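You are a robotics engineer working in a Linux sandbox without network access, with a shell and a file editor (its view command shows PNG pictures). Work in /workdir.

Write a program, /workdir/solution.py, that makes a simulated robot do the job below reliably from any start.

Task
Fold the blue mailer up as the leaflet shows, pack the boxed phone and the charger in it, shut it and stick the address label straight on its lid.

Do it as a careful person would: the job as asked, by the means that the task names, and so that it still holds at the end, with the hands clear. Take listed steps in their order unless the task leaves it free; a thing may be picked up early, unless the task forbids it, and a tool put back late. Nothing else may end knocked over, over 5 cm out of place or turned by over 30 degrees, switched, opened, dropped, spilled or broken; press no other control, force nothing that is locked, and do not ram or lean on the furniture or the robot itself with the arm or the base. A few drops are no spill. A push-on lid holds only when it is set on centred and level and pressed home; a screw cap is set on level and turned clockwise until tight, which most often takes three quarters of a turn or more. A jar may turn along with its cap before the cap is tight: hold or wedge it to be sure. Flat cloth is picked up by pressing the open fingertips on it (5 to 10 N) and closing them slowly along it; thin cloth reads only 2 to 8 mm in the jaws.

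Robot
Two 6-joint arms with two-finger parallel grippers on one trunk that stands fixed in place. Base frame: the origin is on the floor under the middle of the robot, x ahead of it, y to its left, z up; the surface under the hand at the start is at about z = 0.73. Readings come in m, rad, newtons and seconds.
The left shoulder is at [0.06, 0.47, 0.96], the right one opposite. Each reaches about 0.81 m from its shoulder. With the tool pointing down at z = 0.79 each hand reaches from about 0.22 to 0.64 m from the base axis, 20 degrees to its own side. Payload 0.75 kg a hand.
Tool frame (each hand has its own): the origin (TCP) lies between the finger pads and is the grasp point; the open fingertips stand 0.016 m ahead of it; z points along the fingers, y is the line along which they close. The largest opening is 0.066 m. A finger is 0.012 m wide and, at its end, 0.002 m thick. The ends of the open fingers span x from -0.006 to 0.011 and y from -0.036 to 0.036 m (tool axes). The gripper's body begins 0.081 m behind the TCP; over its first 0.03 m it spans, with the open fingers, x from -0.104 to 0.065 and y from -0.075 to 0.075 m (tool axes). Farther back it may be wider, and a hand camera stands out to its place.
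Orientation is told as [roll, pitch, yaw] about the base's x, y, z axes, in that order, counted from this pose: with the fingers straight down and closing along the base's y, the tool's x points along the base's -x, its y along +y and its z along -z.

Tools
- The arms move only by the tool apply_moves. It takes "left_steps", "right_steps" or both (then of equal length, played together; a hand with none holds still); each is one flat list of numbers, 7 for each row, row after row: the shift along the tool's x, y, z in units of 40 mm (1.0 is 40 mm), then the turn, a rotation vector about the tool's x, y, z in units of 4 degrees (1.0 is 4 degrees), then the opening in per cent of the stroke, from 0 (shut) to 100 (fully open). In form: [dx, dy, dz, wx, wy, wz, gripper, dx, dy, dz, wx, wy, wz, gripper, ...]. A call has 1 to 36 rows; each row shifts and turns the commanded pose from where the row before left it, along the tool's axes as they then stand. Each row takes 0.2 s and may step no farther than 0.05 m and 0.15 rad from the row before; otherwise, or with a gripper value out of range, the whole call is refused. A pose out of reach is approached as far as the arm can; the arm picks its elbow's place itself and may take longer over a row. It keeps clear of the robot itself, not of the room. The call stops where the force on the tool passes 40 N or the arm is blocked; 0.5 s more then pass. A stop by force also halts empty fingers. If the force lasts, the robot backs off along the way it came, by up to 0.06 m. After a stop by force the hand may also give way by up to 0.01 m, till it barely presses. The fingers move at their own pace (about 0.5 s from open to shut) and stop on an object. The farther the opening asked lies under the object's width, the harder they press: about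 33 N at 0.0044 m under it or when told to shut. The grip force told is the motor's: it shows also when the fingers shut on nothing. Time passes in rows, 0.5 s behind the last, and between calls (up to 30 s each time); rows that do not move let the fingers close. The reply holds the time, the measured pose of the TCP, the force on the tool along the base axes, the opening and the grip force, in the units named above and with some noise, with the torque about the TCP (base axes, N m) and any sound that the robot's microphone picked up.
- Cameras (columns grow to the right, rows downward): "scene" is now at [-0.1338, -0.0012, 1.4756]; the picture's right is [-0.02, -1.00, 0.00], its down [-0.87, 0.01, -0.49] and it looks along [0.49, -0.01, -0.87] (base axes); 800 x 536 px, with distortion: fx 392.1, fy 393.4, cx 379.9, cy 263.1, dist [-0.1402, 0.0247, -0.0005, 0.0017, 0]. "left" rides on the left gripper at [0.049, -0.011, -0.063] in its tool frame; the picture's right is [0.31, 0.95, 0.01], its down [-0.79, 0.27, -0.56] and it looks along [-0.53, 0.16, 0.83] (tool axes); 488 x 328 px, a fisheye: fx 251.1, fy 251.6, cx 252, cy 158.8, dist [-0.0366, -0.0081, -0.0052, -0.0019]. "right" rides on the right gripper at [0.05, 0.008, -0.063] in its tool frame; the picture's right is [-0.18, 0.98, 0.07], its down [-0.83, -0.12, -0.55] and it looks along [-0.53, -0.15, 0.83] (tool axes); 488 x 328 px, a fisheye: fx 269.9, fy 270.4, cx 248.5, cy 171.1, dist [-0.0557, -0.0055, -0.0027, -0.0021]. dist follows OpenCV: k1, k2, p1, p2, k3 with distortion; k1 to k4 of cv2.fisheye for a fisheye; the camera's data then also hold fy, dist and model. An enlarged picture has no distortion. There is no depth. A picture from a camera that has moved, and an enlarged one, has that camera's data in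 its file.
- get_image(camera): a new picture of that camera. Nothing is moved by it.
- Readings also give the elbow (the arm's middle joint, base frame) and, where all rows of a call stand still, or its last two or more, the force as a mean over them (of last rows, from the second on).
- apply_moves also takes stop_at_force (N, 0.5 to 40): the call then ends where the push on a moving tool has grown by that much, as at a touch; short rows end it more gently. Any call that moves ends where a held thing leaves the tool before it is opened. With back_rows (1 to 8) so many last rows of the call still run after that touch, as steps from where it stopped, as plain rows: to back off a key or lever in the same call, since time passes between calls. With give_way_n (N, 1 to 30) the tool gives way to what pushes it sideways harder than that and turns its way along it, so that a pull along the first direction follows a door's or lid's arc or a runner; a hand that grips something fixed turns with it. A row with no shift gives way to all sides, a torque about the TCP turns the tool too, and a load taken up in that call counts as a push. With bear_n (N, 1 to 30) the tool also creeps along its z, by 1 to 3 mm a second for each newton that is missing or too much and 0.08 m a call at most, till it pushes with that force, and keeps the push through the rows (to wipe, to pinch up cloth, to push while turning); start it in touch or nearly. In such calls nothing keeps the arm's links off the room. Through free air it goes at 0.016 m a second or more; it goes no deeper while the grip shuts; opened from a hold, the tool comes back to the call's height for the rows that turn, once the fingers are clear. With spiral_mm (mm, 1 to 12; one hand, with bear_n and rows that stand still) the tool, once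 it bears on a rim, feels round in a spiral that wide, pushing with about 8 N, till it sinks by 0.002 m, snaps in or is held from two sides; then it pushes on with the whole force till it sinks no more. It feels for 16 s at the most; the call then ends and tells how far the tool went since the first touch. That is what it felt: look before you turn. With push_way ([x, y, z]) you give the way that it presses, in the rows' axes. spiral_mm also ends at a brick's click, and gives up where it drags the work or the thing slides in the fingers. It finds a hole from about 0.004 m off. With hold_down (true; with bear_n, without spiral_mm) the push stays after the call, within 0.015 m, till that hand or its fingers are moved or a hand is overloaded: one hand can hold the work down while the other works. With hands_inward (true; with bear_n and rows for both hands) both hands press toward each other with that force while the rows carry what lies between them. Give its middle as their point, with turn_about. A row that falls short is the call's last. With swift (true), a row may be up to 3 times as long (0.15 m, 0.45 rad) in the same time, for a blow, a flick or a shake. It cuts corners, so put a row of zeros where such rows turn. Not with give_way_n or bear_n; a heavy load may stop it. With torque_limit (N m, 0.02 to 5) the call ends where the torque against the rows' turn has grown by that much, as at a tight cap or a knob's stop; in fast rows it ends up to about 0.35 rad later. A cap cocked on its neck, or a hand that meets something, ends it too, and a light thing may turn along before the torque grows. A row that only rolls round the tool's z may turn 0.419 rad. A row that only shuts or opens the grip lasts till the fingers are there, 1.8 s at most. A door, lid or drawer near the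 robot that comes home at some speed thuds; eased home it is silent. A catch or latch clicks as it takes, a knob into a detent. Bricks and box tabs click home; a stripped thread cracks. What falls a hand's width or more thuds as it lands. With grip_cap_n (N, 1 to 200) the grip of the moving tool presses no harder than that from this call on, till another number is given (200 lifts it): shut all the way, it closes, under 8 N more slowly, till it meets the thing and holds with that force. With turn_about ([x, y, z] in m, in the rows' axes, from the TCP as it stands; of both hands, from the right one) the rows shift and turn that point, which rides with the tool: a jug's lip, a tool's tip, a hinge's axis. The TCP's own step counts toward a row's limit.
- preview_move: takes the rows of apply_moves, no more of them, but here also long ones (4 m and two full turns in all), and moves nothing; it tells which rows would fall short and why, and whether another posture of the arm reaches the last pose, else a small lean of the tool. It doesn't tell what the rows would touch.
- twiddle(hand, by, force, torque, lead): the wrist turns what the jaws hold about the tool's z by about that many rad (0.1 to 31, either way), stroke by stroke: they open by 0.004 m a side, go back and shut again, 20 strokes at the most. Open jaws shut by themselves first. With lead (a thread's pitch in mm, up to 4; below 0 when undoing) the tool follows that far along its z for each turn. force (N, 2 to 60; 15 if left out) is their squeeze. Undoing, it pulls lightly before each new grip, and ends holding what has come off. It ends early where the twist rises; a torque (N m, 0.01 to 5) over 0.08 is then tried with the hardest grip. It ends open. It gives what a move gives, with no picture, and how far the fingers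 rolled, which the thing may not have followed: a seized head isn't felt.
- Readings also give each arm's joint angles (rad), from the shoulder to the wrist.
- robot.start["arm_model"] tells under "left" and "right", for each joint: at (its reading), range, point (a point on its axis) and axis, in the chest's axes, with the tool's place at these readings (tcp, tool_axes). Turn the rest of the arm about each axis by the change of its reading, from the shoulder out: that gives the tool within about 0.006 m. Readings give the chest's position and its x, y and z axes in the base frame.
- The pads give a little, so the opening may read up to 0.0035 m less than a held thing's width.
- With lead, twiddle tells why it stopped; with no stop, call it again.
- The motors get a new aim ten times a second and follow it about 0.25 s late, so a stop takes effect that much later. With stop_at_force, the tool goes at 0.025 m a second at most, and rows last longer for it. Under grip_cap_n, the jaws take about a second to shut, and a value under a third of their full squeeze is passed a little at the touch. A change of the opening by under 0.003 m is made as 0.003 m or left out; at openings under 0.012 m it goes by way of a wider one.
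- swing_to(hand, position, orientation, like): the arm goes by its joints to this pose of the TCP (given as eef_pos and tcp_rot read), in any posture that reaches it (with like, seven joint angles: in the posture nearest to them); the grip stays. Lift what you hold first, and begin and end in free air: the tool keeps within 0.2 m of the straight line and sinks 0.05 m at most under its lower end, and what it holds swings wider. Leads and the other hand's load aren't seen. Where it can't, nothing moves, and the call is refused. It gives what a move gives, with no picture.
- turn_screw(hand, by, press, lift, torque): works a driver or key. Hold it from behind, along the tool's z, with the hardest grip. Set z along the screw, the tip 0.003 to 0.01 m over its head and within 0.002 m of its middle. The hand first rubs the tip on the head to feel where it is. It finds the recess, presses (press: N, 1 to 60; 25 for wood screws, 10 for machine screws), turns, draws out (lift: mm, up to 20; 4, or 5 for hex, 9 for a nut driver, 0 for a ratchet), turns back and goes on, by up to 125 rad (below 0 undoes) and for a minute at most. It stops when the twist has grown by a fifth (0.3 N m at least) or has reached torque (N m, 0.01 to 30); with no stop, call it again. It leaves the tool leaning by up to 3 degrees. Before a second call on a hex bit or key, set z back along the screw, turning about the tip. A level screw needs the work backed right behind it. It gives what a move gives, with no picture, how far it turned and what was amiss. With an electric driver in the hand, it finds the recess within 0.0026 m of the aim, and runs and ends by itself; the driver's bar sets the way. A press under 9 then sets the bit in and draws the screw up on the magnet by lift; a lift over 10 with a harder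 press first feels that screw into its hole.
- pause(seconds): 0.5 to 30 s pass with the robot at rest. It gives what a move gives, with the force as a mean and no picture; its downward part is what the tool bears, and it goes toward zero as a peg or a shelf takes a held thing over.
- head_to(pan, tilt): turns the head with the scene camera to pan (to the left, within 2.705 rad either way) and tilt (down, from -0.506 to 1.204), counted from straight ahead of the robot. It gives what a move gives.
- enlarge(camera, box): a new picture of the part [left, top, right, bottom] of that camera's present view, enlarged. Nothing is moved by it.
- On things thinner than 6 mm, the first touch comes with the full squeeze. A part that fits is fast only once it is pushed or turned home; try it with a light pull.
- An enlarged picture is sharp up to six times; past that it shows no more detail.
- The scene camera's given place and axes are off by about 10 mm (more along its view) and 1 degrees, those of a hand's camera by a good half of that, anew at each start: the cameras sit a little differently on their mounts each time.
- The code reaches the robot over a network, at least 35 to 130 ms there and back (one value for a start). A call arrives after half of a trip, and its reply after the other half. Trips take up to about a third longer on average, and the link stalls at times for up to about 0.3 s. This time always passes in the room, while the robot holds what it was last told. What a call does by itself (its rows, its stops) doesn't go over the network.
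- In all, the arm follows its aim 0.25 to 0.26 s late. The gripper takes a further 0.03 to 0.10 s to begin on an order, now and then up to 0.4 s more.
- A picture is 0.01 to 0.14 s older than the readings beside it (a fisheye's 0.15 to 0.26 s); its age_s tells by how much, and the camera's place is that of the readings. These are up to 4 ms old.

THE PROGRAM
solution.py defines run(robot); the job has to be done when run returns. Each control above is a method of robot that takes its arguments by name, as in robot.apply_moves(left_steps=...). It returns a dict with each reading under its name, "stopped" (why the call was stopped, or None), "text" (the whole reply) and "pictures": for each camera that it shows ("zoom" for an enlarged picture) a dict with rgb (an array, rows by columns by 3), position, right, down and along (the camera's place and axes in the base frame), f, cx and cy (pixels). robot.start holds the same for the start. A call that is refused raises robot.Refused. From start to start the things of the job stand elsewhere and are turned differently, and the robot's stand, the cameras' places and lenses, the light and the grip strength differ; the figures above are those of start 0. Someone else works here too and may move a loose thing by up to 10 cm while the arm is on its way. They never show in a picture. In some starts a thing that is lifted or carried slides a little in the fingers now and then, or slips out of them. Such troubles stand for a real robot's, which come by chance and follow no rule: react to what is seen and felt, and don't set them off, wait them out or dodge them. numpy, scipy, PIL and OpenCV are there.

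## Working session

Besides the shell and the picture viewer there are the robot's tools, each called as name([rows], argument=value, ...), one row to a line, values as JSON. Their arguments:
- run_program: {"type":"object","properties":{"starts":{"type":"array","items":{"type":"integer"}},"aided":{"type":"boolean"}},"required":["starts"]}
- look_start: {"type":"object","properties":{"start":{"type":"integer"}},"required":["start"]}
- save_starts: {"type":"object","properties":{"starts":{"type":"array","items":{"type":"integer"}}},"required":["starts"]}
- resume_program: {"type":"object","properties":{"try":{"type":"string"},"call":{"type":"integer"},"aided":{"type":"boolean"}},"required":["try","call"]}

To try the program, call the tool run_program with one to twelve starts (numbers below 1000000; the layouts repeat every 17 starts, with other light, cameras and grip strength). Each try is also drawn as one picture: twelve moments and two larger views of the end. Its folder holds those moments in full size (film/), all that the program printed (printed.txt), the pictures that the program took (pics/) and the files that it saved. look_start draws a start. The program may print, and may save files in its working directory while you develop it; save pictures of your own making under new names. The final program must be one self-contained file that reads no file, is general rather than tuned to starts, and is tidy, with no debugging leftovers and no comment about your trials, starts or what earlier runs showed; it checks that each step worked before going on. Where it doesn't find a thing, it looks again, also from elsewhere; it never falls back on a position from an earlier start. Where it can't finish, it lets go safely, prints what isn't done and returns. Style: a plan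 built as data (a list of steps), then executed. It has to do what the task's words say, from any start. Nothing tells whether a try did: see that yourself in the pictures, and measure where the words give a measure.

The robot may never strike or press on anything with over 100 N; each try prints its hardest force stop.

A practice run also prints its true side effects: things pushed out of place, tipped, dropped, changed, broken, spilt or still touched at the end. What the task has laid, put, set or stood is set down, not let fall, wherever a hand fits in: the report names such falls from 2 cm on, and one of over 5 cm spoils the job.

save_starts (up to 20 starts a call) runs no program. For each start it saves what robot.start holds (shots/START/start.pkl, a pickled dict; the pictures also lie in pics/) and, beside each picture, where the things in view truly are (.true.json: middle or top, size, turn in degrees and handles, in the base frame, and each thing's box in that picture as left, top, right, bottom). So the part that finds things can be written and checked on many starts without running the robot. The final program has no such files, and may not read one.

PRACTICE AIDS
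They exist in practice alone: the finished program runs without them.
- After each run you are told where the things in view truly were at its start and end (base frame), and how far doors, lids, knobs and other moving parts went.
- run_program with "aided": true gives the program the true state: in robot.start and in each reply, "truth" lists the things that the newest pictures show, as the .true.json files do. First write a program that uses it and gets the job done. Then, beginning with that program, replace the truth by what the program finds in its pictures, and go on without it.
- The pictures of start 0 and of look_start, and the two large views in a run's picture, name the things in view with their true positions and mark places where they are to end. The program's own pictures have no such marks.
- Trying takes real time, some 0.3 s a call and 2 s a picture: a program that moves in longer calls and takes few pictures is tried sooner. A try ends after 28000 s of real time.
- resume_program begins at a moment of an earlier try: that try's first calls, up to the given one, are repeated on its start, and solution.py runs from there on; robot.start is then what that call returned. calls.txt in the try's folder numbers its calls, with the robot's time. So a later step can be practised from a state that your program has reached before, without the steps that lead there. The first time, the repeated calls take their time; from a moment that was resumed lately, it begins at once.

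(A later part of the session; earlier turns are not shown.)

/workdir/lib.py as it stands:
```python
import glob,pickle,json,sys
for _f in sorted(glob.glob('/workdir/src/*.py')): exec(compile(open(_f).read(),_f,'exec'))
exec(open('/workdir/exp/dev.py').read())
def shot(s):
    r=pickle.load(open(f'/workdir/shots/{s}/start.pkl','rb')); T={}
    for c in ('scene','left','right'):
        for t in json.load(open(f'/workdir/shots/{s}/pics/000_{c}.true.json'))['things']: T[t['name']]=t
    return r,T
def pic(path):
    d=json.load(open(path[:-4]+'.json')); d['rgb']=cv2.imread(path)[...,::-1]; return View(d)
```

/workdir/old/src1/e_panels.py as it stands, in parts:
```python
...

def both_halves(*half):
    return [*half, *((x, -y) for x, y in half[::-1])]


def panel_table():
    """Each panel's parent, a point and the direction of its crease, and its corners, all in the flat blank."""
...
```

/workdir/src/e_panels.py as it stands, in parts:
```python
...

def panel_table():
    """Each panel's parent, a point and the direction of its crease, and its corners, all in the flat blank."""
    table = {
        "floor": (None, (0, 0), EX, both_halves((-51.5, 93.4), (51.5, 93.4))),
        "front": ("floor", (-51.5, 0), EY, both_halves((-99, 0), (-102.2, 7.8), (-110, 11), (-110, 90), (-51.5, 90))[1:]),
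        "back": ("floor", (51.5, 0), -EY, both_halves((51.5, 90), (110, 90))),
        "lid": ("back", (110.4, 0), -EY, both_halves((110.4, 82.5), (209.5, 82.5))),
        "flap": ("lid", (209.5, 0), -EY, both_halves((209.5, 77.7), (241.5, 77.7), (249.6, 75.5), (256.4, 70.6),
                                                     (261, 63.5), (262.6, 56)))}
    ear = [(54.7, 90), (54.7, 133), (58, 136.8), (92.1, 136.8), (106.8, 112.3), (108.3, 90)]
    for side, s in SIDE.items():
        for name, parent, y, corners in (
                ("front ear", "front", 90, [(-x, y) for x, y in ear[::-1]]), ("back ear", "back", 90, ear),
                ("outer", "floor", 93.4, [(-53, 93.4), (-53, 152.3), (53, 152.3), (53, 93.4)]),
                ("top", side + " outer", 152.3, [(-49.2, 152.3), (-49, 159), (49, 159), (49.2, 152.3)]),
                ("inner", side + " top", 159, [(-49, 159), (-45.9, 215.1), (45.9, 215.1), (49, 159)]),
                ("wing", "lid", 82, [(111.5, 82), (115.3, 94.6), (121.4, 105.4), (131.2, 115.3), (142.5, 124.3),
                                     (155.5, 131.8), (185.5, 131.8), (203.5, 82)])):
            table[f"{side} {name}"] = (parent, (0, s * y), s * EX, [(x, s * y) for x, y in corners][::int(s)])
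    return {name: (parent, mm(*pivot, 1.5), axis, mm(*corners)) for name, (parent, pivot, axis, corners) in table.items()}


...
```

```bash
        return np.linalg.norm(after[:2, 3] - before[:2, 3]) < 0.012 and abs(wrap(2 * (yaw_of(after) - yaw_of(before)))) < 0.4

    def work_pose(self, rehearsal, box, angles):
        """The pose for the mailer, within an unhindered push from this one, that leaves the rehearsed steps most room."""
        def cost(T):
            lack = np.maximum(24 - rehearsal.margins(T, obstacles), 0)
            return np.sqrt((lack ** 2).sum()) + 12 * abs(yaw_of(T)) + 30 * np.linalg.norm(T[:3, 3] - box[:3, 3])

        def unhindered(T):
            room = [min(block.clearance(apply(blend(box, T, s), card)).min() for block in obstacles[1:])
                    for s in np.linspace(0, 1, 8)]
            return min(room) > min(0.008, room[0] - 0.002)

        obstacles, card = [BACKDROP, self.things[LABEL], feeder_of(self.things[LABEL])], card_points(angles)
        best = np.array([0.35, 0.03, 0])
        for pitch, count in ((0.025, 4), (0.01, 2), (0.004, 1)):
            near = best + pitch * np.array(list(product(range(-count, count + 1), repeat=3))) * [1, 1, 5]
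            poses = sorted([box] + [flat_pose(x, y, box[2, 3], yaw) for x, y, yaw in near], key=cost)
            goal = next(filter(unhindered, poses))
            best = np.array([*goal[:2, 3], yaw_of(goal)])
        room = [rehearsal.margins(T, obstacles).min() for T in (box, goal)]
        return box if room[0] > min(10, room[1] - 3) else goal

    def make_room(self, steps):
        folded = self.angles["left inner"] > 170
        for attempt in range(2):
            if self.angles["lid"] > 30 or (not folded and max(self.angles["left outer"], self.angles["back"] - 55) > 4):
                return
            goal = self.work_pose(Rehearsal(self, steps), self.box, self.angles)
            if goal is self.box:
                return
            self.move_mailer(goal)
            self.park_free_hands()
            self.see()

    def swept(self):
        """The points near the table that the card and the hands will pass in the course of the job."""
        ahead, points = copy.copy(self), []
        for steps in PLAN:
            rehearsal = Rehearsal(ahead, steps)
            goal = self.work_pose(rehearsal, ahead.box, ahead.angles)
            points += [apply(blend(ahead.box, goal, s), card_points(ahead.angles)) for s in np.linspace(0.2, 1, 5)]
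            points.append(apply(goal, rehearsal.points))
            ahead.box, ahead.angles = goal, rehearsal.angles
        points = np.vstack(points)
        points = points[points[:, 2] < self.box[2, 3] + 0.03]
        return np.unique(np.round(points / 0.006) * 0.006 * [1, 1, 0], axis=0)

    def clear_table(self):
        """Slide the phone and the charger out of the way of the folding and into easy reach."""
        def lack(name, shift):
            thing, other = self.things[name], self.things[CHARGER if name == PHONE else PHONE]
            way = [thing._replace(T=pose(p=s * shift) @ thing.T) for s in np.linspace(0, 1, 6)]
            passing = [block.clearance(np.vstack([blank, other.points()]) * [1, 1, 0]).min() for block in way]
            (near, _, _), (far, left, _) = way[-1].points().min(0), way[-1].points().max(0)
            return np.maximum([0.014 - way[-1].clearance(swept).min(),
                               0.035 - way[-1].clearance(other.points() * [1, 1, 0]).min(),
                               np.linalg.norm((way[-1].T[:3, 3] - shoulder("left"))[:2]) - 0.56,
                               3 * (min(0.006, passing[0] - 0.001) - min(passing)),
                               min(0.22 - near, -shift[0]), min(far - 0.58, shift[0]), min(left - 0.46, shift[1])], 0).sum()

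        swept, blank = self.swept(), apply(self.box, card_points(self.angles))
        shifts = [mm(x, y, 0) for x in range(-165, 166, 15) for y in range(-45, 256, 15)]
        for name in sorted((PHONE, CHARGER), key=lambda name: -self.things[name].T[1, 3]) * 2:
            now = lack(name, np.zeros(3))
            if now > 0.005:
                shift = min(shifts, key=lambda shift: lack(name, shift) + 0.02 * np.linalg.norm(shift))
                if lack(name, shift) < now - 0.004:
                    self.slide(name, self.things[name].T[:3, 3] + shift + 0.006 * unit(shift))
                    self.go("left", Aim(self.aside("left")))
                    self.locate(name)

    def stand_clear(self):
        """Let go of everything safely and bring the hands to rest."""
        for hand, arm in self.body.arms.items():
            self.body.resync(hand)
            if self.grips.get(hand) in (PHONE, CHARGER):
                self.set_down(hand)
        for hand in HANDS:
            if not np.allclose(self.body.arms[hand].goal.T, self.rest_aim(hand).T, atol=0.03):
                self.release(hand, min(66, 1000 * self.body.reply[hand + "_grip_width"] + 14))
        self.park(**self.spins)

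    def set_down(self, hand):
        T = self.body.arms[hand].goal.T
        try:
            self.go(hand, Aim(pose(p=(self.box[2, 3] + TIP + 0.004 - T[2, 3]) * EZ) @ T), step=5, stop_at_force=12)
        except Trouble:
            self.body.resync(hand)

    def done(self, step):
        if callable(step.goal):
            return step.goal(self, *step.arguments)
        return all(low <= self.angles[name] <= high for name, (low, _, high) in step.goal.items())

    def carry_out(self, step, following):
        for attempt in range(4):
            if self.done(step):
                return
            try:
                self.make_room([step] + following)
                step.action(self, *step.arguments)
                self.park_free_hands()
            except Trouble as trouble:
                print(f"{step.name}: {trouble}")
                self.stand_clear()
            self.angles.update(step.expected())
            self.see(*step.expected())
        if not self.done(step):
            raise Trouble("it didn't work in four tries")


class Step(namedtuple("Step", "name action arguments goal")):
    """The goal is a check, or gives for some creases the least, the usual and the greatest angle afterwards."""

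    def expected(self):
        return {} if callable(self.goal) else {name: usual for name, (_, usual, _) in self.goal.items()}


VIEWPOINTS = [(50, 150, 170, 0, 10, 180), (70, 150, 115, 0, 25, 180), (20, 170, 110, 90, 5, 140),
              (40, 140, 130, 180, 25, 100), (80, 150, 105, 0, 0, 80), (40, 150, 120, 180, 25, 30),
              (0, 140, 110, 30, 30, 90), (0, 130, 120, 100, 15, 200)]

# The steps of one stage are done with the mailer in one place.
PLAN = [
    [Step("lift the edge of a wing", Job.prise_wing, (), {"left wing": (7, 11, 40)}),
     Step("raise the back wall", Job.raise_back, (), {"back": (25, 38, 100)})],
    [Step("lift the edge of the front wall", Job.prise_front, (), {"front": (8, 13, 100)}),
     Step("fold the front wall up", Job.fold_front, (), {"front": (76, 85, 105)}),
     Step("fold the back wall up", Job.fold_back, (), {"back": (70, 80, 100)}),
     *[Step(f"fold the {hand} {wall} ear in", action, (hand,), {f"{hand} {wall} ear": (78, 90, 115)})
       for hand in HANDS for wall, action in (("back", Job.fold_back_ear), ("front", Job.fold_front_ear))]],
    *[[Step(f"crease the {hand} side wall", Job.crease_side, (hand,), {hand + " outer": (4, 12, 95)}),
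       Step(f"roll and lock the {hand} side wall", Job.roll_side, (hand,),
            {hand + " outer": (85, 90, 95), hand + " inner": (174, 180, 186)})] for hand in HANDS],
    [Step("bend the lid back", Job.open_lid_wide, (), {"lid": (-55, -30, -20)}),
     Step("pack the boxed phone", Job.pack, (PHONE, 3), lambda job, *a: job.packed(*a)),
     Step("pack the charger", Job.pack, (CHARGER, 20), lambda job, *a: job.packed(*a))],
    [Step("fold the tuck flap", Job.fold_flap, (), {"flap": (62, 75, 110)}),
     *[Step(f"fold the {hand} wing", Job.fold_wing, (hand,), {hand + " wing": (84, 92, 120)}) for hand in HANDS],
     Step("shut the lid", Job.shut_lid, (), {"lid": (86, 90, 96), "flap": (80, 90, 110)}),
     Step("stick the address label on", Job.lay_label, (), lambda job: job.labelled())]]
E
cat > exp/dev.py <<'E'


import pickle, sys, os, traceback, time
np.set_printoptions(suppress=True, linewidth=220, precision=1)
LONG={'front':'front wall','back':'back wall','lid':'lid','flap':'tuck flap'}; SHORT={'front':'F','back':'B','lid':'L','flap':'T'}
for _s in HANDS:
    for _a,_b,_c in (('front ear','front ear','fe'),('back ear','back ear','be'),('outer','outer wall','o'),('top','wall top','t'),('inner','inner wall','i'),('wing','lid wing','w')):
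        LONG[_s+' '+_a]=_s+' '+_b; SHORT[_s+' '+_a]=_s[0]+_c
class Spy:
    def __init__(s,robot): s.r=robot; s.start=robot.start; s.Refused=robot.Refused; s.n=0; s.truth={}; s.fresh={}; s.shown={}; s.note(robot.start)
    def note(s,r):
        for t in r.get('truth') or []: s.truth[t['name']]=t; s.fresh[t['name']]=t
        f=s.fresh; m=f.get('blue mailer'); P='blue mailer '
        if m and r.get('truth'):
            X=rot_z(np.radians(m['yaw']+90))[:,0]
            for par,ch,sg in (('back wall','back ear',1),('front wall','front ear',-1),('lid','lid wing',1)):
                for h in HANDS:
                    c=f.get(P+h+' '+ch)
                    if c and P+par not in f and (par!='lid' or P+'back wall' in f):
                        a=np.array(c['axis'])*SIDE[h]; a=np.degrees(np.arctan2(sg*a[2],a@X)); a=(a+90)%360-90
                        f[P+par]={'now':a-(f[P+'back wall']['now'] if par=='lid' else 0)}
    def __getattr__(s,name):
        def f(**k):
            s.n+=1
            if name not in('get_image','enlarge'): s.fresh={}
            r=getattr(s.r,name)(**k); s.note(r)
            if r.get('stopped'): print('   STOP',s.n,r['stopped'][:160])
            for line in r['text'].split('\n'):
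                key=line.split(':')[0]
                if name not in('get_image','enlarge') and not key.startswith(('left_','right_','left joints','right joints','chest','head pan','stopped','stops so')) and key!='t': print('   TEXT',s.n,line[:200])
            return r
        return f
def true_angles(spy): return {n:spy.fresh['blue mailer '+l]['now'] for n,l in LONG.items() if 'blue mailer '+l in spy.fresh}
def true_state(job):
    f=job.body.robot.fresh; P=[]; A=true_angles(job.body.robot); B=None
    for h in HANDS:
        t=A.pop(h+' top',None); i=A.pop(h+' inner',None)
        if t is not None and i is not None: A[h+' inner']=t+i
    for n in ('front','back','left outer','right outer'):
        t=f.get('blue mailer '+LONG[n])
        if t and 'pivot' in t: P.append((PANELS[n][1],t['pivot']))
    m=f.get('blue mailer')
    if m: P.append((np.zeros(3),m['centre']))
    if m or len(P)>1:
        yaw=np.radians(m['yaw']+90) if m else yaw_of(job.box); a,b=map(np.array,zip(*P))
        x=least_squares(lambda x:np.r_[(apply(flat_pose(x[0],x[1],0,x[2]),a)-b)[:,:2].ravel(),(x[2]-yaw)*(0.057 if m else 1e-4)],[0.3,0,yaw]).x
        B=flat_pose(x[0],x[1],job.box[2,3],x[2])
    return B,A
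def changes(spy):
    out=''
    for n,a in true_angles(spy).items():
        if abs(a-spy.shown.get(n,0))>=1.5: spy.shown[n]=a; out+=' %s%.0f'%(SHORT[n],a+.01)
    for n,k in (('blue mailer','box'),(PHONE,'ph'),(CHARGER,'ch'),(LABEL,'lab'),('label feeder','feed')):
        m=spy.fresh.get(n)
        if m:
            v=np.array([*np.array(m['centre'])*1000,m['yaw']+90*(k in('box','lab')),m['tilt']])
            if np.abs(v-spy.shown.get(k,0)).max()>=2: spy.shown[k]=v; out+=' %s(%.0f %.0f %.0f y%.0f t%.0f)'%(k,*v)
    return out
def ints(v): return ' '.join('%d'%round(x) for x in v)
def _trace(self,paths,step=30,_play=Hands.play,**o):
    f=sys._getframe(1)
    while f.f_code.co_name=='go': f=f.f_back
    try: _play(self,paths,step,**o)
    finally:
        b=self.body; B=self.box if self.box is not None else np.eye(4); s=''
        for h in paths:
            a=paths[h][-1]; p=apply(inv(B)@b.where(h),a.at)*1000
            if f.f_code.co_name!='park': s+=' %s[%s] e[%s] F[%s] g%.1f'%(h[0].upper(),ints(p),ints(p-apply(inv(B)@a.T,a.at)*1000),ints(np.array(b.reply[h+'_force'])@B[:3,:3]),b.reply[h+'_grip_width']*1000)
        print('#%d %s%s |%s'%(b.robot.n,f.f_code.co_name,s,changes(b.robot)))
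class _P(pickle.Pickler):
    def persistent_id(s,o):
        if isinstance(o,type) and globals().get(o.__name__) is o and o.__module__==Spy.__module__: return o.__name__
class _U(pickle.Unpickler):
    def persistent_load(s,n): return globals()[n]
def dump(o,path):
    with open(path,'wb') as f: _P(f).dump(o)
def load(path): return _U(open(path,'rb')).load()
def small(v): v=copy.copy(v); v.rgb=v.rgb.astype(np.uint8); return v
def save(job,name):
    r=job.body.robot; job.body.robot=None; rep=job.body.reply; job.body.reply={k:v for k,v in rep.items() if k!='pictures'}
    w=job.wide; job.wide=copy.copy(w); job.wide.rgb=None
    dump((job,r.n,r.truth,r.shown),'ck_%s.pkl'%name); job.body.robot=r; job.wide=w; job.body.reply=rep
def resume(spy,path):
    job,spy.n,spy.truth,spy.shown=load('/workdir/runs/'+path); job.body.robot=spy; return job
STEPS=[(s,st[i+1:]) for st in PLAN for i,s in enumerate(st)]
def steps(job,first=0,last=99):
    for k,(s,rest) in list(enumerate(STEPS))[first:last+1]:
        save(job,k); print('STEP',k,s.name,'call',job.body.robot.n,'t',round(job.body.reply['t'])); job.carry_out(s,rest)
    save(job,k+1); print('END',k+1,'call',job.body.robot.n,'t',round(job.body.reply['t']))
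def run(robot):
    sys.stdout=open('out.txt','w',buffering=1); Hands.play=_trace
    try: main(Spy(robot))
    except Exception: traceback.print_exc(file=sys.stdout)
E
cat > exp/truth.py <<'E'
def hands_now(job): return {h:(job.body.where(h),job.body.reply[h+'_grip_width']) for h in HANDS}
def true_thing(job,name):
    t=job.body.robot.truth[name]; s=np.array(t['size'])
    if name==LABEL: return Block(flat_pose(*t['centre'][:2],job.box[2,3]+FEEDER_HEIGHT,np.radians(t['yaw']+90)),mm(76,56,0))
    return Block(flat_pose(*t['centre'][:2],job.box[2,3]+s[2],np.radians(t['yaw'])),s)
def _see(job,*names):
    v=job.zoom(apply(job.box,mm(60,0,40)),0.27); B,A=true_state(job)
    dump(dict(view=small(v),box=job.box,angles=dict(job.angles),names=names,B=B,A=A,hands=hands_now(job),truth=job.body.robot.fresh),'see_%03d.pkl'%job.body.robot.n)
    job.angles.update(A); job.box=job.box if B is None else B
    print('#%d see'%job.body.robot.n,{n:A.get(n) and round(A[n]) for n in names},changes(job.body.robot))
def snap(job,kind,name,v): dump(dict(view=small(v),box=job.box,name=name,things=dict(job.things),hands=hands_now(job),truth=job.body.robot.truth),'%s_%03d.pkl'%(kind,job.body.robot.n))
def _locate(job,name,camera='scene'):
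    if camera=='scene':
        snap(job,'area',name,job.zoom(np.array([0.42,-0.3 if name==LABEL else 0.27,0.75]),0.33))
        v=job.zoom(true_thing(job,name).T[:3,3],0.12)
    else: v=job.body.look(camera)
    snap(job,'thing',name,v); job.things[name]=true_thing(job,name); print('#%d locate'%job.body.robot.n,name,changes(job.body.robot))
def _slipped(job,name):
    snap(job,'held',name,job.body.look('left')); snap(job,'held',name,job.zoom(apply(job.box,mm(0,0,85)),0.12))
    return 1000*apply(inv(job.box),job.body.robot.truth[name]['centre'])[1]
def _packed(job,name,level):
    snap(job,'packed',name,job.zoom(apply(job.box,mm(0,0,30)),0.12))
    return np.abs(apply(inv(job.box),job.body.robot.truth[name]['centre'])).max()<0.04
def _straightened(job,frame):
    snap(job,'held',LABEL,job.zoom(apply(frame,mm(0,0,35)),0.1)); return frame
def _labelled(job):
    snap(job,'packed',LABEL,job.zoom(apply(job.box,mm(0,0,60)),0.12))
    return np.abs(apply(inv(job.box),job.body.robot.truth[LABEL]['centre'])[:2]).max()<0.04
Job.see,Job.locate,Job.slipped,Job.packed,Job.straightened,Job.labelled=_see,_locate,_slipped,_packed,_straightened,_labelled
E
cat > exp/all.py <<'E'
def main(robot):
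    job=Job(Body(robot)); job.survey(); save(job,'cal'); print('CAL call',robot.n,job.box[:3,3]*1000,np.degrees(yaw_of(job.box)),robot.truth.get('blue mailer'))
    job.clear_table(); job.park_free_hands(); job.see(); steps(job)
E
cat > dry.py <<'E'
"""offline kinematic dry run of the whole plan on a saved start: python3 dry.py START [v]"""
exec(open('/workdir/lib.py').read()); exec(open('/workdir/exp/truth.py').read())
import itertools, functools
from scipy.spatial import ConvexHull
def dense(P):
    H=ConvexHull(P); E={tuple(sorted(e)) for s in H.simplices for e in itertools.combinations(s,2)}
    return np.vstack([P]+[P[a]+(P[b]-P[a])*np.linspace(0,1,2+int(np.linalg.norm(P[b]-P[a])/0.006))[1:-1,None] for a,b in E]),np.unique(np.round(H.equations,6),axis=0),P.mean(0),np.linalg.norm(P-P.mean(0),axis=1).max()
@functools.lru_cache(None)
def parts(o,h): return dict(zip('f1 f2 root1 root2 rail cam d405 motor'.split(),map(dense,hand_parts(h,o/1000))))
PAN={n:dense(slab(n,{}).reshape(-1,3)) for n in PANELS}
def gap(A,TA,B,TB):
    X=inv(TB)@TA
    if np.linalg.norm(apply(X,A[2])-B[2])>A[3]+B[3]+.012: return 99
    a=(apply(X,A[0])@B[1][:,:3].T+B[1][:,3]).max(1).min(); b=(apply(inv(X),B[0])@A[1][:,:3].T+A[1][:,3]).max(1).min()
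    return min(a,b)*1000
def clear(job,st,h):
    out={}
    def put(k,g,what):
        if k not in out or g<out[k][0]: out[k]=(g,what)
    T,o=st[h]; o2=OTHER[h]; PP={m:job.box@panel_pose(m,job.angles) for m in PAN} if V else {}
    for n,P in parts(round(o*1000),h).items():
        W=apply(T,P[0]); put('plat',1000*PLATFORM.clearance(W).min(),h[0]+n)
        for k,b in job.things.items(): put(k,1000*(feeder_of(b) if k==LABEL else b).clearance(W).min(),h[0]+n)
        if not V: continue
        if n[0]!='f': put('table',(W[:,2].min()-job.box[2,3])*1000,h[0]+n)
        for m,Q in parts(round(st[o2][1]*1000),o2).items(): put('hands',gap(P,T,Q,st[o2][0]),h[0]+n+'/'+m)
        for m,Q in PAN.items():
            if n[0]=='f' and m=='floor': continue
            put('fing' if n[0]=='f' else 'body',gap(P,T,Q,PP[m]),h[0]+n+'/'+m)
    return out
class Dry:
    Refused=KeyError
    def __init__(s,k): s.n=0; s.start,s.truth=shot(k); s.fresh={}
ROWS=[]; _cf=Arm.command_for
def cf(self,goal):
    r=_cf(self,goal); ROWS.append((self.hand,self.q.copy(),{h:(a.goal.T,a.opening if goal.opening is None or a is not self else goal.opening) for h,a in job.body.arms.items() if a.goal})); return r
Arm.command_for=cf
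def call(self,name,**k):
    self.robot.n+=1; r=dict(self.reply); r['stopped']=None
    r['t']+=k.get('seconds',0)+0.7+0.2*len(k.get('left_steps',k.get('right_steps',[])))/7
    for h,a in self.arms.items():
        if a.q is None: continue
        T=forward(h,a.q)[0]; r[h+'_eef_pos']=T[:3,3]; r[h+'_tcp_rot']=Rotation.from_matrix(T[:3,:3]@DOWN).as_euler('xyz'); r[h+'_joint angles']=np.insert(a.q,2,0); r[h+'_grip_width']=max(a.opening,0.002)
    self.reply=r; return r
Body.call=call; _mv=Body.move
def mv(self,paths,*a,**k):
    ROWS.clear(); r=_mv(self,paths,*a,**k); best={}
    for h,q,st in ROWS[::-3]:
        for key,v in clear(job,st,h).items():
            if key not in best or v[0]<best[key][0]: best[key]=v
    Q=np.array([q for _,q,_ in ROWS]); f=sys._getframe(1)
    while f.f_code.co_name in('go','play'): f=f.f_back
    w=' '.join('%s %.0f(%s)'%(k,*v) for k,v in best.items() if v[0]<(3 if k=='fing' else 8) and not(f.f_code.co_name in('pick','slide','peel') and k in job.things) and not (k=='fing' and globals()['STEP']<0.016))
    if Q[:,4].min()<0.3: w+=' q5 %.2f'%Q[:,4].min()
    if Q[:,2].min()<0.58: w+=' q3 %.2f'%Q[:,2].min()
    if abs(Q[:,5]).max()>2.9: w+=' q6 %.2f'%abs(Q[:,5]).max()
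    if Q[:,4].max()>2.05: w+=' q5 %.2f'%Q[:,4].max()
    if w: print('  %s<%s:%d %s'%(f.f_code.co_name,f.f_back.f_code.co_name,f.f_lineno,'+'.join(h[0] for h in paths)),w)
def mv2(self,paths,step,**k): globals()['STEP']=step; mv(self,paths,step,**k)
Body.move=mv2
DONE=set()
Job.see=lambda *a:None; Job.stays=lambda *a:True; Job.gripped=Rehearsal.gripped; Job.straightened=lambda s,f:(DONE.add(LABEL),f)[1]; Job.locate=lambda *a:None
Job.slipped=lambda s,n:(DONE.add(n),s.things.pop(n),0)[2]; Job.packed=lambda s,n,l:n in DONE; Job.labelled=lambda s:LABEL in DONE
_sl=Job.slide
def sl(s,n,g): print(' slide',n,ints(s.things[n].T[:2,3]*1000),'->',ints(g[:2]*1000)); _sl(s,n,g); s.things[n].T[:3,3]=g
Job.slide=sl; _wp=Job.work_pose
def wp(s,r,b,a):
    g=_wp(s,r,b,a)
    if sys._getframe(1).f_code.co_name=='make_room' and g is not b: print(' pose',CUR[:22],ints([*g[:2,3]*1000,np.degrees(yaw_of(g))]),'|',ints(np.minimum(99,r.margins(g,[BACKDROP,s.things[LABEL],feeder_of(s.things[LABEL])]))))
    return g
Job.work_pose=wp
V='v' in sys.argv
for k in [int(a) for a in sys.argv[1:] if a!='v']:
    robot=Dry(k); job=Job(Body(robot)); DONE.clear(); m=robot.truth['blue mailer']; t0=time.time()
    job.box=flat_pose(*m['centre'][:2],m['foot_top_z'][0],np.radians(m['yaw']+90)); print('START',k,m['centre'],m['yaw']+90)
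    for n,d in ((PHONE,dict(centre=[.45,.38],yaw=0,size=[.132,.056,.017])),(CHARGER,dict(centre=[.3,.42],yaw=0,size=[.056,.04,.017]))): robot.truth.setdefault(n,d)
    job.things={n:true_thing(job,n) for n in (PHONE,CHARGER,LABEL)}
    for h in HANDS: job.body.swing(h,job.aside(h))
    try:
        job.clear_table(); job.park_free_hands()
        for s,rest in STEPS:
            CUR=s.name
            if V: print(s.name,round(job.body.reply['t']))
            job.carry_out(s,rest)
    except Trouble as e: print("TROUBLE",e,[(f.name,f.lineno) for f in traceback.extract_tb(e.__traceback__)][1:4])
    print(' t',round(job.body.reply['t']),'cpu',round(time.time()-t0))
E
time python3 dry.py 8 v 2>&1 | awk '!s[$0]++' | cut -c1-130
```

```text
Traceback (most recent call last):
  File "/workdir/dry.py", line 2, in <module>
    exec(open('/workdir/lib.py').read()); exec(open('/workdir/exp/truth.py').read())
    ~~~~^^^^^^^^^^^^^^^^^^^^^^^^^^^^^^^^
  File "<string>", line 2, in <module>
  File "/workdir/src/e_panels.py", line 27, in <module>
    PANELS = panel_table()
  File "/workdir/src/e_panels.py", line 8, in panel_table
    "floor": (None, (0, 0), EX, both_halves((-51.5, 93.4), (51.5, 93.4))),
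                                ^^^^^^^^^^^
NameError: name 'both_halves' is not defined
real	0m0.957s
user	0m0.765s
sys	0m0.188s
```

```bash
cd /workdir && python3 - <<'E'
s=open('src/e_panels.py').read()
s=s.replace('def panel_table','''def both_halves(*half):
    return [*half, *((x, -y) for x, y in half[::-1])]


def panel_table''')
open('src/e_panels.py','w').write(s)
E
time python3 dry.py 8 v 2>&1 | awk '!s[$0]++' | cut -c1-130
```

```text
START 8 [0.338, 0.002, 0.728] 7.0
lift the edge of a wing 4
 pose lift the edge of a win 296 5 8 | 21 90 99 22 50 24 60 86 44 99
  mv2<play:59 l+r fing -1(rf1/right outer)
  mv2<play:59 l fing -1(lf1/left wing)
raise the back wall 43
  mv2<play:59 r body 5(rrail/lid)
lift the edge of the front wall 98
 pose lift the edge of the f 360 -30 0 | 6 24 24 7 40 28 19 77 18 62
  mv2<play:59 l+r body -1(lroot1/left wing)
  mv2<play:59 l fing -1(lf1/front)
fold the front wall up 140
  mv2<play:59 r fing 1(rf1/back)
fold the back wall up 179
 pose fold the back wall up 346 -30 0 | 20 36 28 15 66 25 19 85 14 56
  mv2<play:59 r body 4(rroot2/front)
  mv2<play:59 r body 4(rrail/lid)
fold the left back ear in 275
  mv2<play:59 l fing -0(lf2/left wing) body -1(lroot2/left wing)
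  mv2<play:59 l hands -0(lcam/cam) body 0(lroot2/left wing)
fold the left front ear in 319
fold the right back ear in 352
  mv2<play:59 l fing -2(lf1/left front ear) body 0(lroot1/left front ear)
  mv2<play:59 l body -3(lroot1/left front ear)
  mv2<play:59 r fing -0(rf1/right wing) body -1(rroot1/right wing)
  mv2<play:59 r hands -0(rcam/cam) body 0(rroot1/right wing)
fold the right front ear in 390
  mv2<play:59 l fing -0(lf2/left front ear)
crease the left side wall 423
  mv2<play:59 r body 2(rroot2/front)
  mv2<play:59 r body -0(rroot2/front)
  mv2<play:59 r fing -2(rf1/right front ear) body -2(rroot1/right front ear)
  mv2<play:59 r body -2(rroot1/right front ear)
  mv2<play:59 r body 6(rroot1/right front ear)
  mv2<play:59 l fing -1(lf1/left outer)
roll and lock the left side wall 491
  mv2<play:59 l body 4(lcam/left wing)
  mv2<play:59 l body 3(lroot1/front)
  mv2<play:59 l body 2(lroot2/left top)
  mv2<play:59 l body 3(lroot1/left top)
  mv2<play:59 l body 6(lroot1/left top)
crease the right side wall 524
 pose crease the right side  361 26 0 | 99 55 78 27 26 57 38 60 25 48
  mv2<play:59 r plat -0(rd405)
  mv2<play:59 l body 7(lcam/left wing)
  mv2<play:59 l fing -5(lf2/left outer) body 7(lcam/left wing)
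  mv2<play:59 l body 0(lcam/left wing)
  mv2<play:59 l body 7(lcam/flap)
  mv2<play:59 r fing -1(rf1/right outer)
roll and lock the right side wall 562
  mv2<play:59 r body 4(rcam/right wing)
  mv2<play:59 r body 3(rroot2/front)
  mv2<play:59 r body 2(rroot1/right top)
  mv2<play:59 r body 3(rroot1/right top)
  mv2<play:59 r body 6(rroot1/right top)
bend the lid back 596
 pose bend the lid back 319 -1 -13 | 41 8 15 12 43 54 6 85 43 99
  mv2<play:59 r fing -2(rf1/flap)
  mv2<play:59 l+r  q6 2.96
pack the boxed phone 641
  mv2<play:59 l boxed phone 5(lf1)
  mv2<play:59 l boxed phone -12(lf1)
  mv2<play:59 l boxed phone -3(lf1)
  mv2<play:59 l body 1(lrail/lid)
  mv2<play:59 l fing -1(lf2/front) body 1(lrail/lid)
  mv2<play:59 l body 5(lrail/lid)
pack the charger 671
  mv2<play:59 l charger -13(lf1)
  mv2<play:59 l charger -4(lf1)
  mv2<play:59 l body 8(lrail/lid)
fold the tuck flap 698
 pose fold the tuck flap 336 5 1 | 21 5 14 -8 46 34 99 68 9 99
  mv2<play:59 l  q6 2.96
  mv2<play:59 l  q6 2.91
  mv2<play:59 l fing -5(lf2/left outer)
  mv2<play:59 l plat 7(ld405)
  mv2<play:59 r body -6(rroot2/right wing)
  mv2<play:59 r body -4(rroot2/right wing)
fold the left wing 743
  mv2<play:59 l plat 7(ld405) body 7(lcam/left wing)
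  mv2<play:59 l body 8(lmotor/flap)
  mv2<play:59 l body 5(lroot1/left wing)
fold the right wing 772
  mv2<play:59 l fing 2(lf1/left wing)
  mv2<play:59 l fing -2(lf1/flap)
  mv2<play:59 r body 5(rroot2/right wing)
shut the lid 805
 pose shut the lid 371 5 3 | 26 60 58 24 36 39 99 54 30 99
  mv2<play:59 l plat 7(ld405) fing 3(lf1/left wing) body 1(lmotor/left wing)
  mv2<play:59 l plat 7(ld405) fing -5(lf2/left outer) body 1(lmotor/left wing)
  mv2<play:59 l body -21(lmotor/left wing)
  mv2<play:59 l body 1(lmotor/left wing)
  mv2<play:59 l body 6(lroot1/left wing)
stick the address label on 901
  mv2<play:59 r body 4(rroot2/right top)
  mv2<play:59 r fing 0(rf2/right top) body 1(rroot2/right outer)
  mv2<play:59 r body 3(rroot2/right outer)
 t 973 cpu 41
real	0m41.704s
user	0m41.385s
sys	0m0.148s
```

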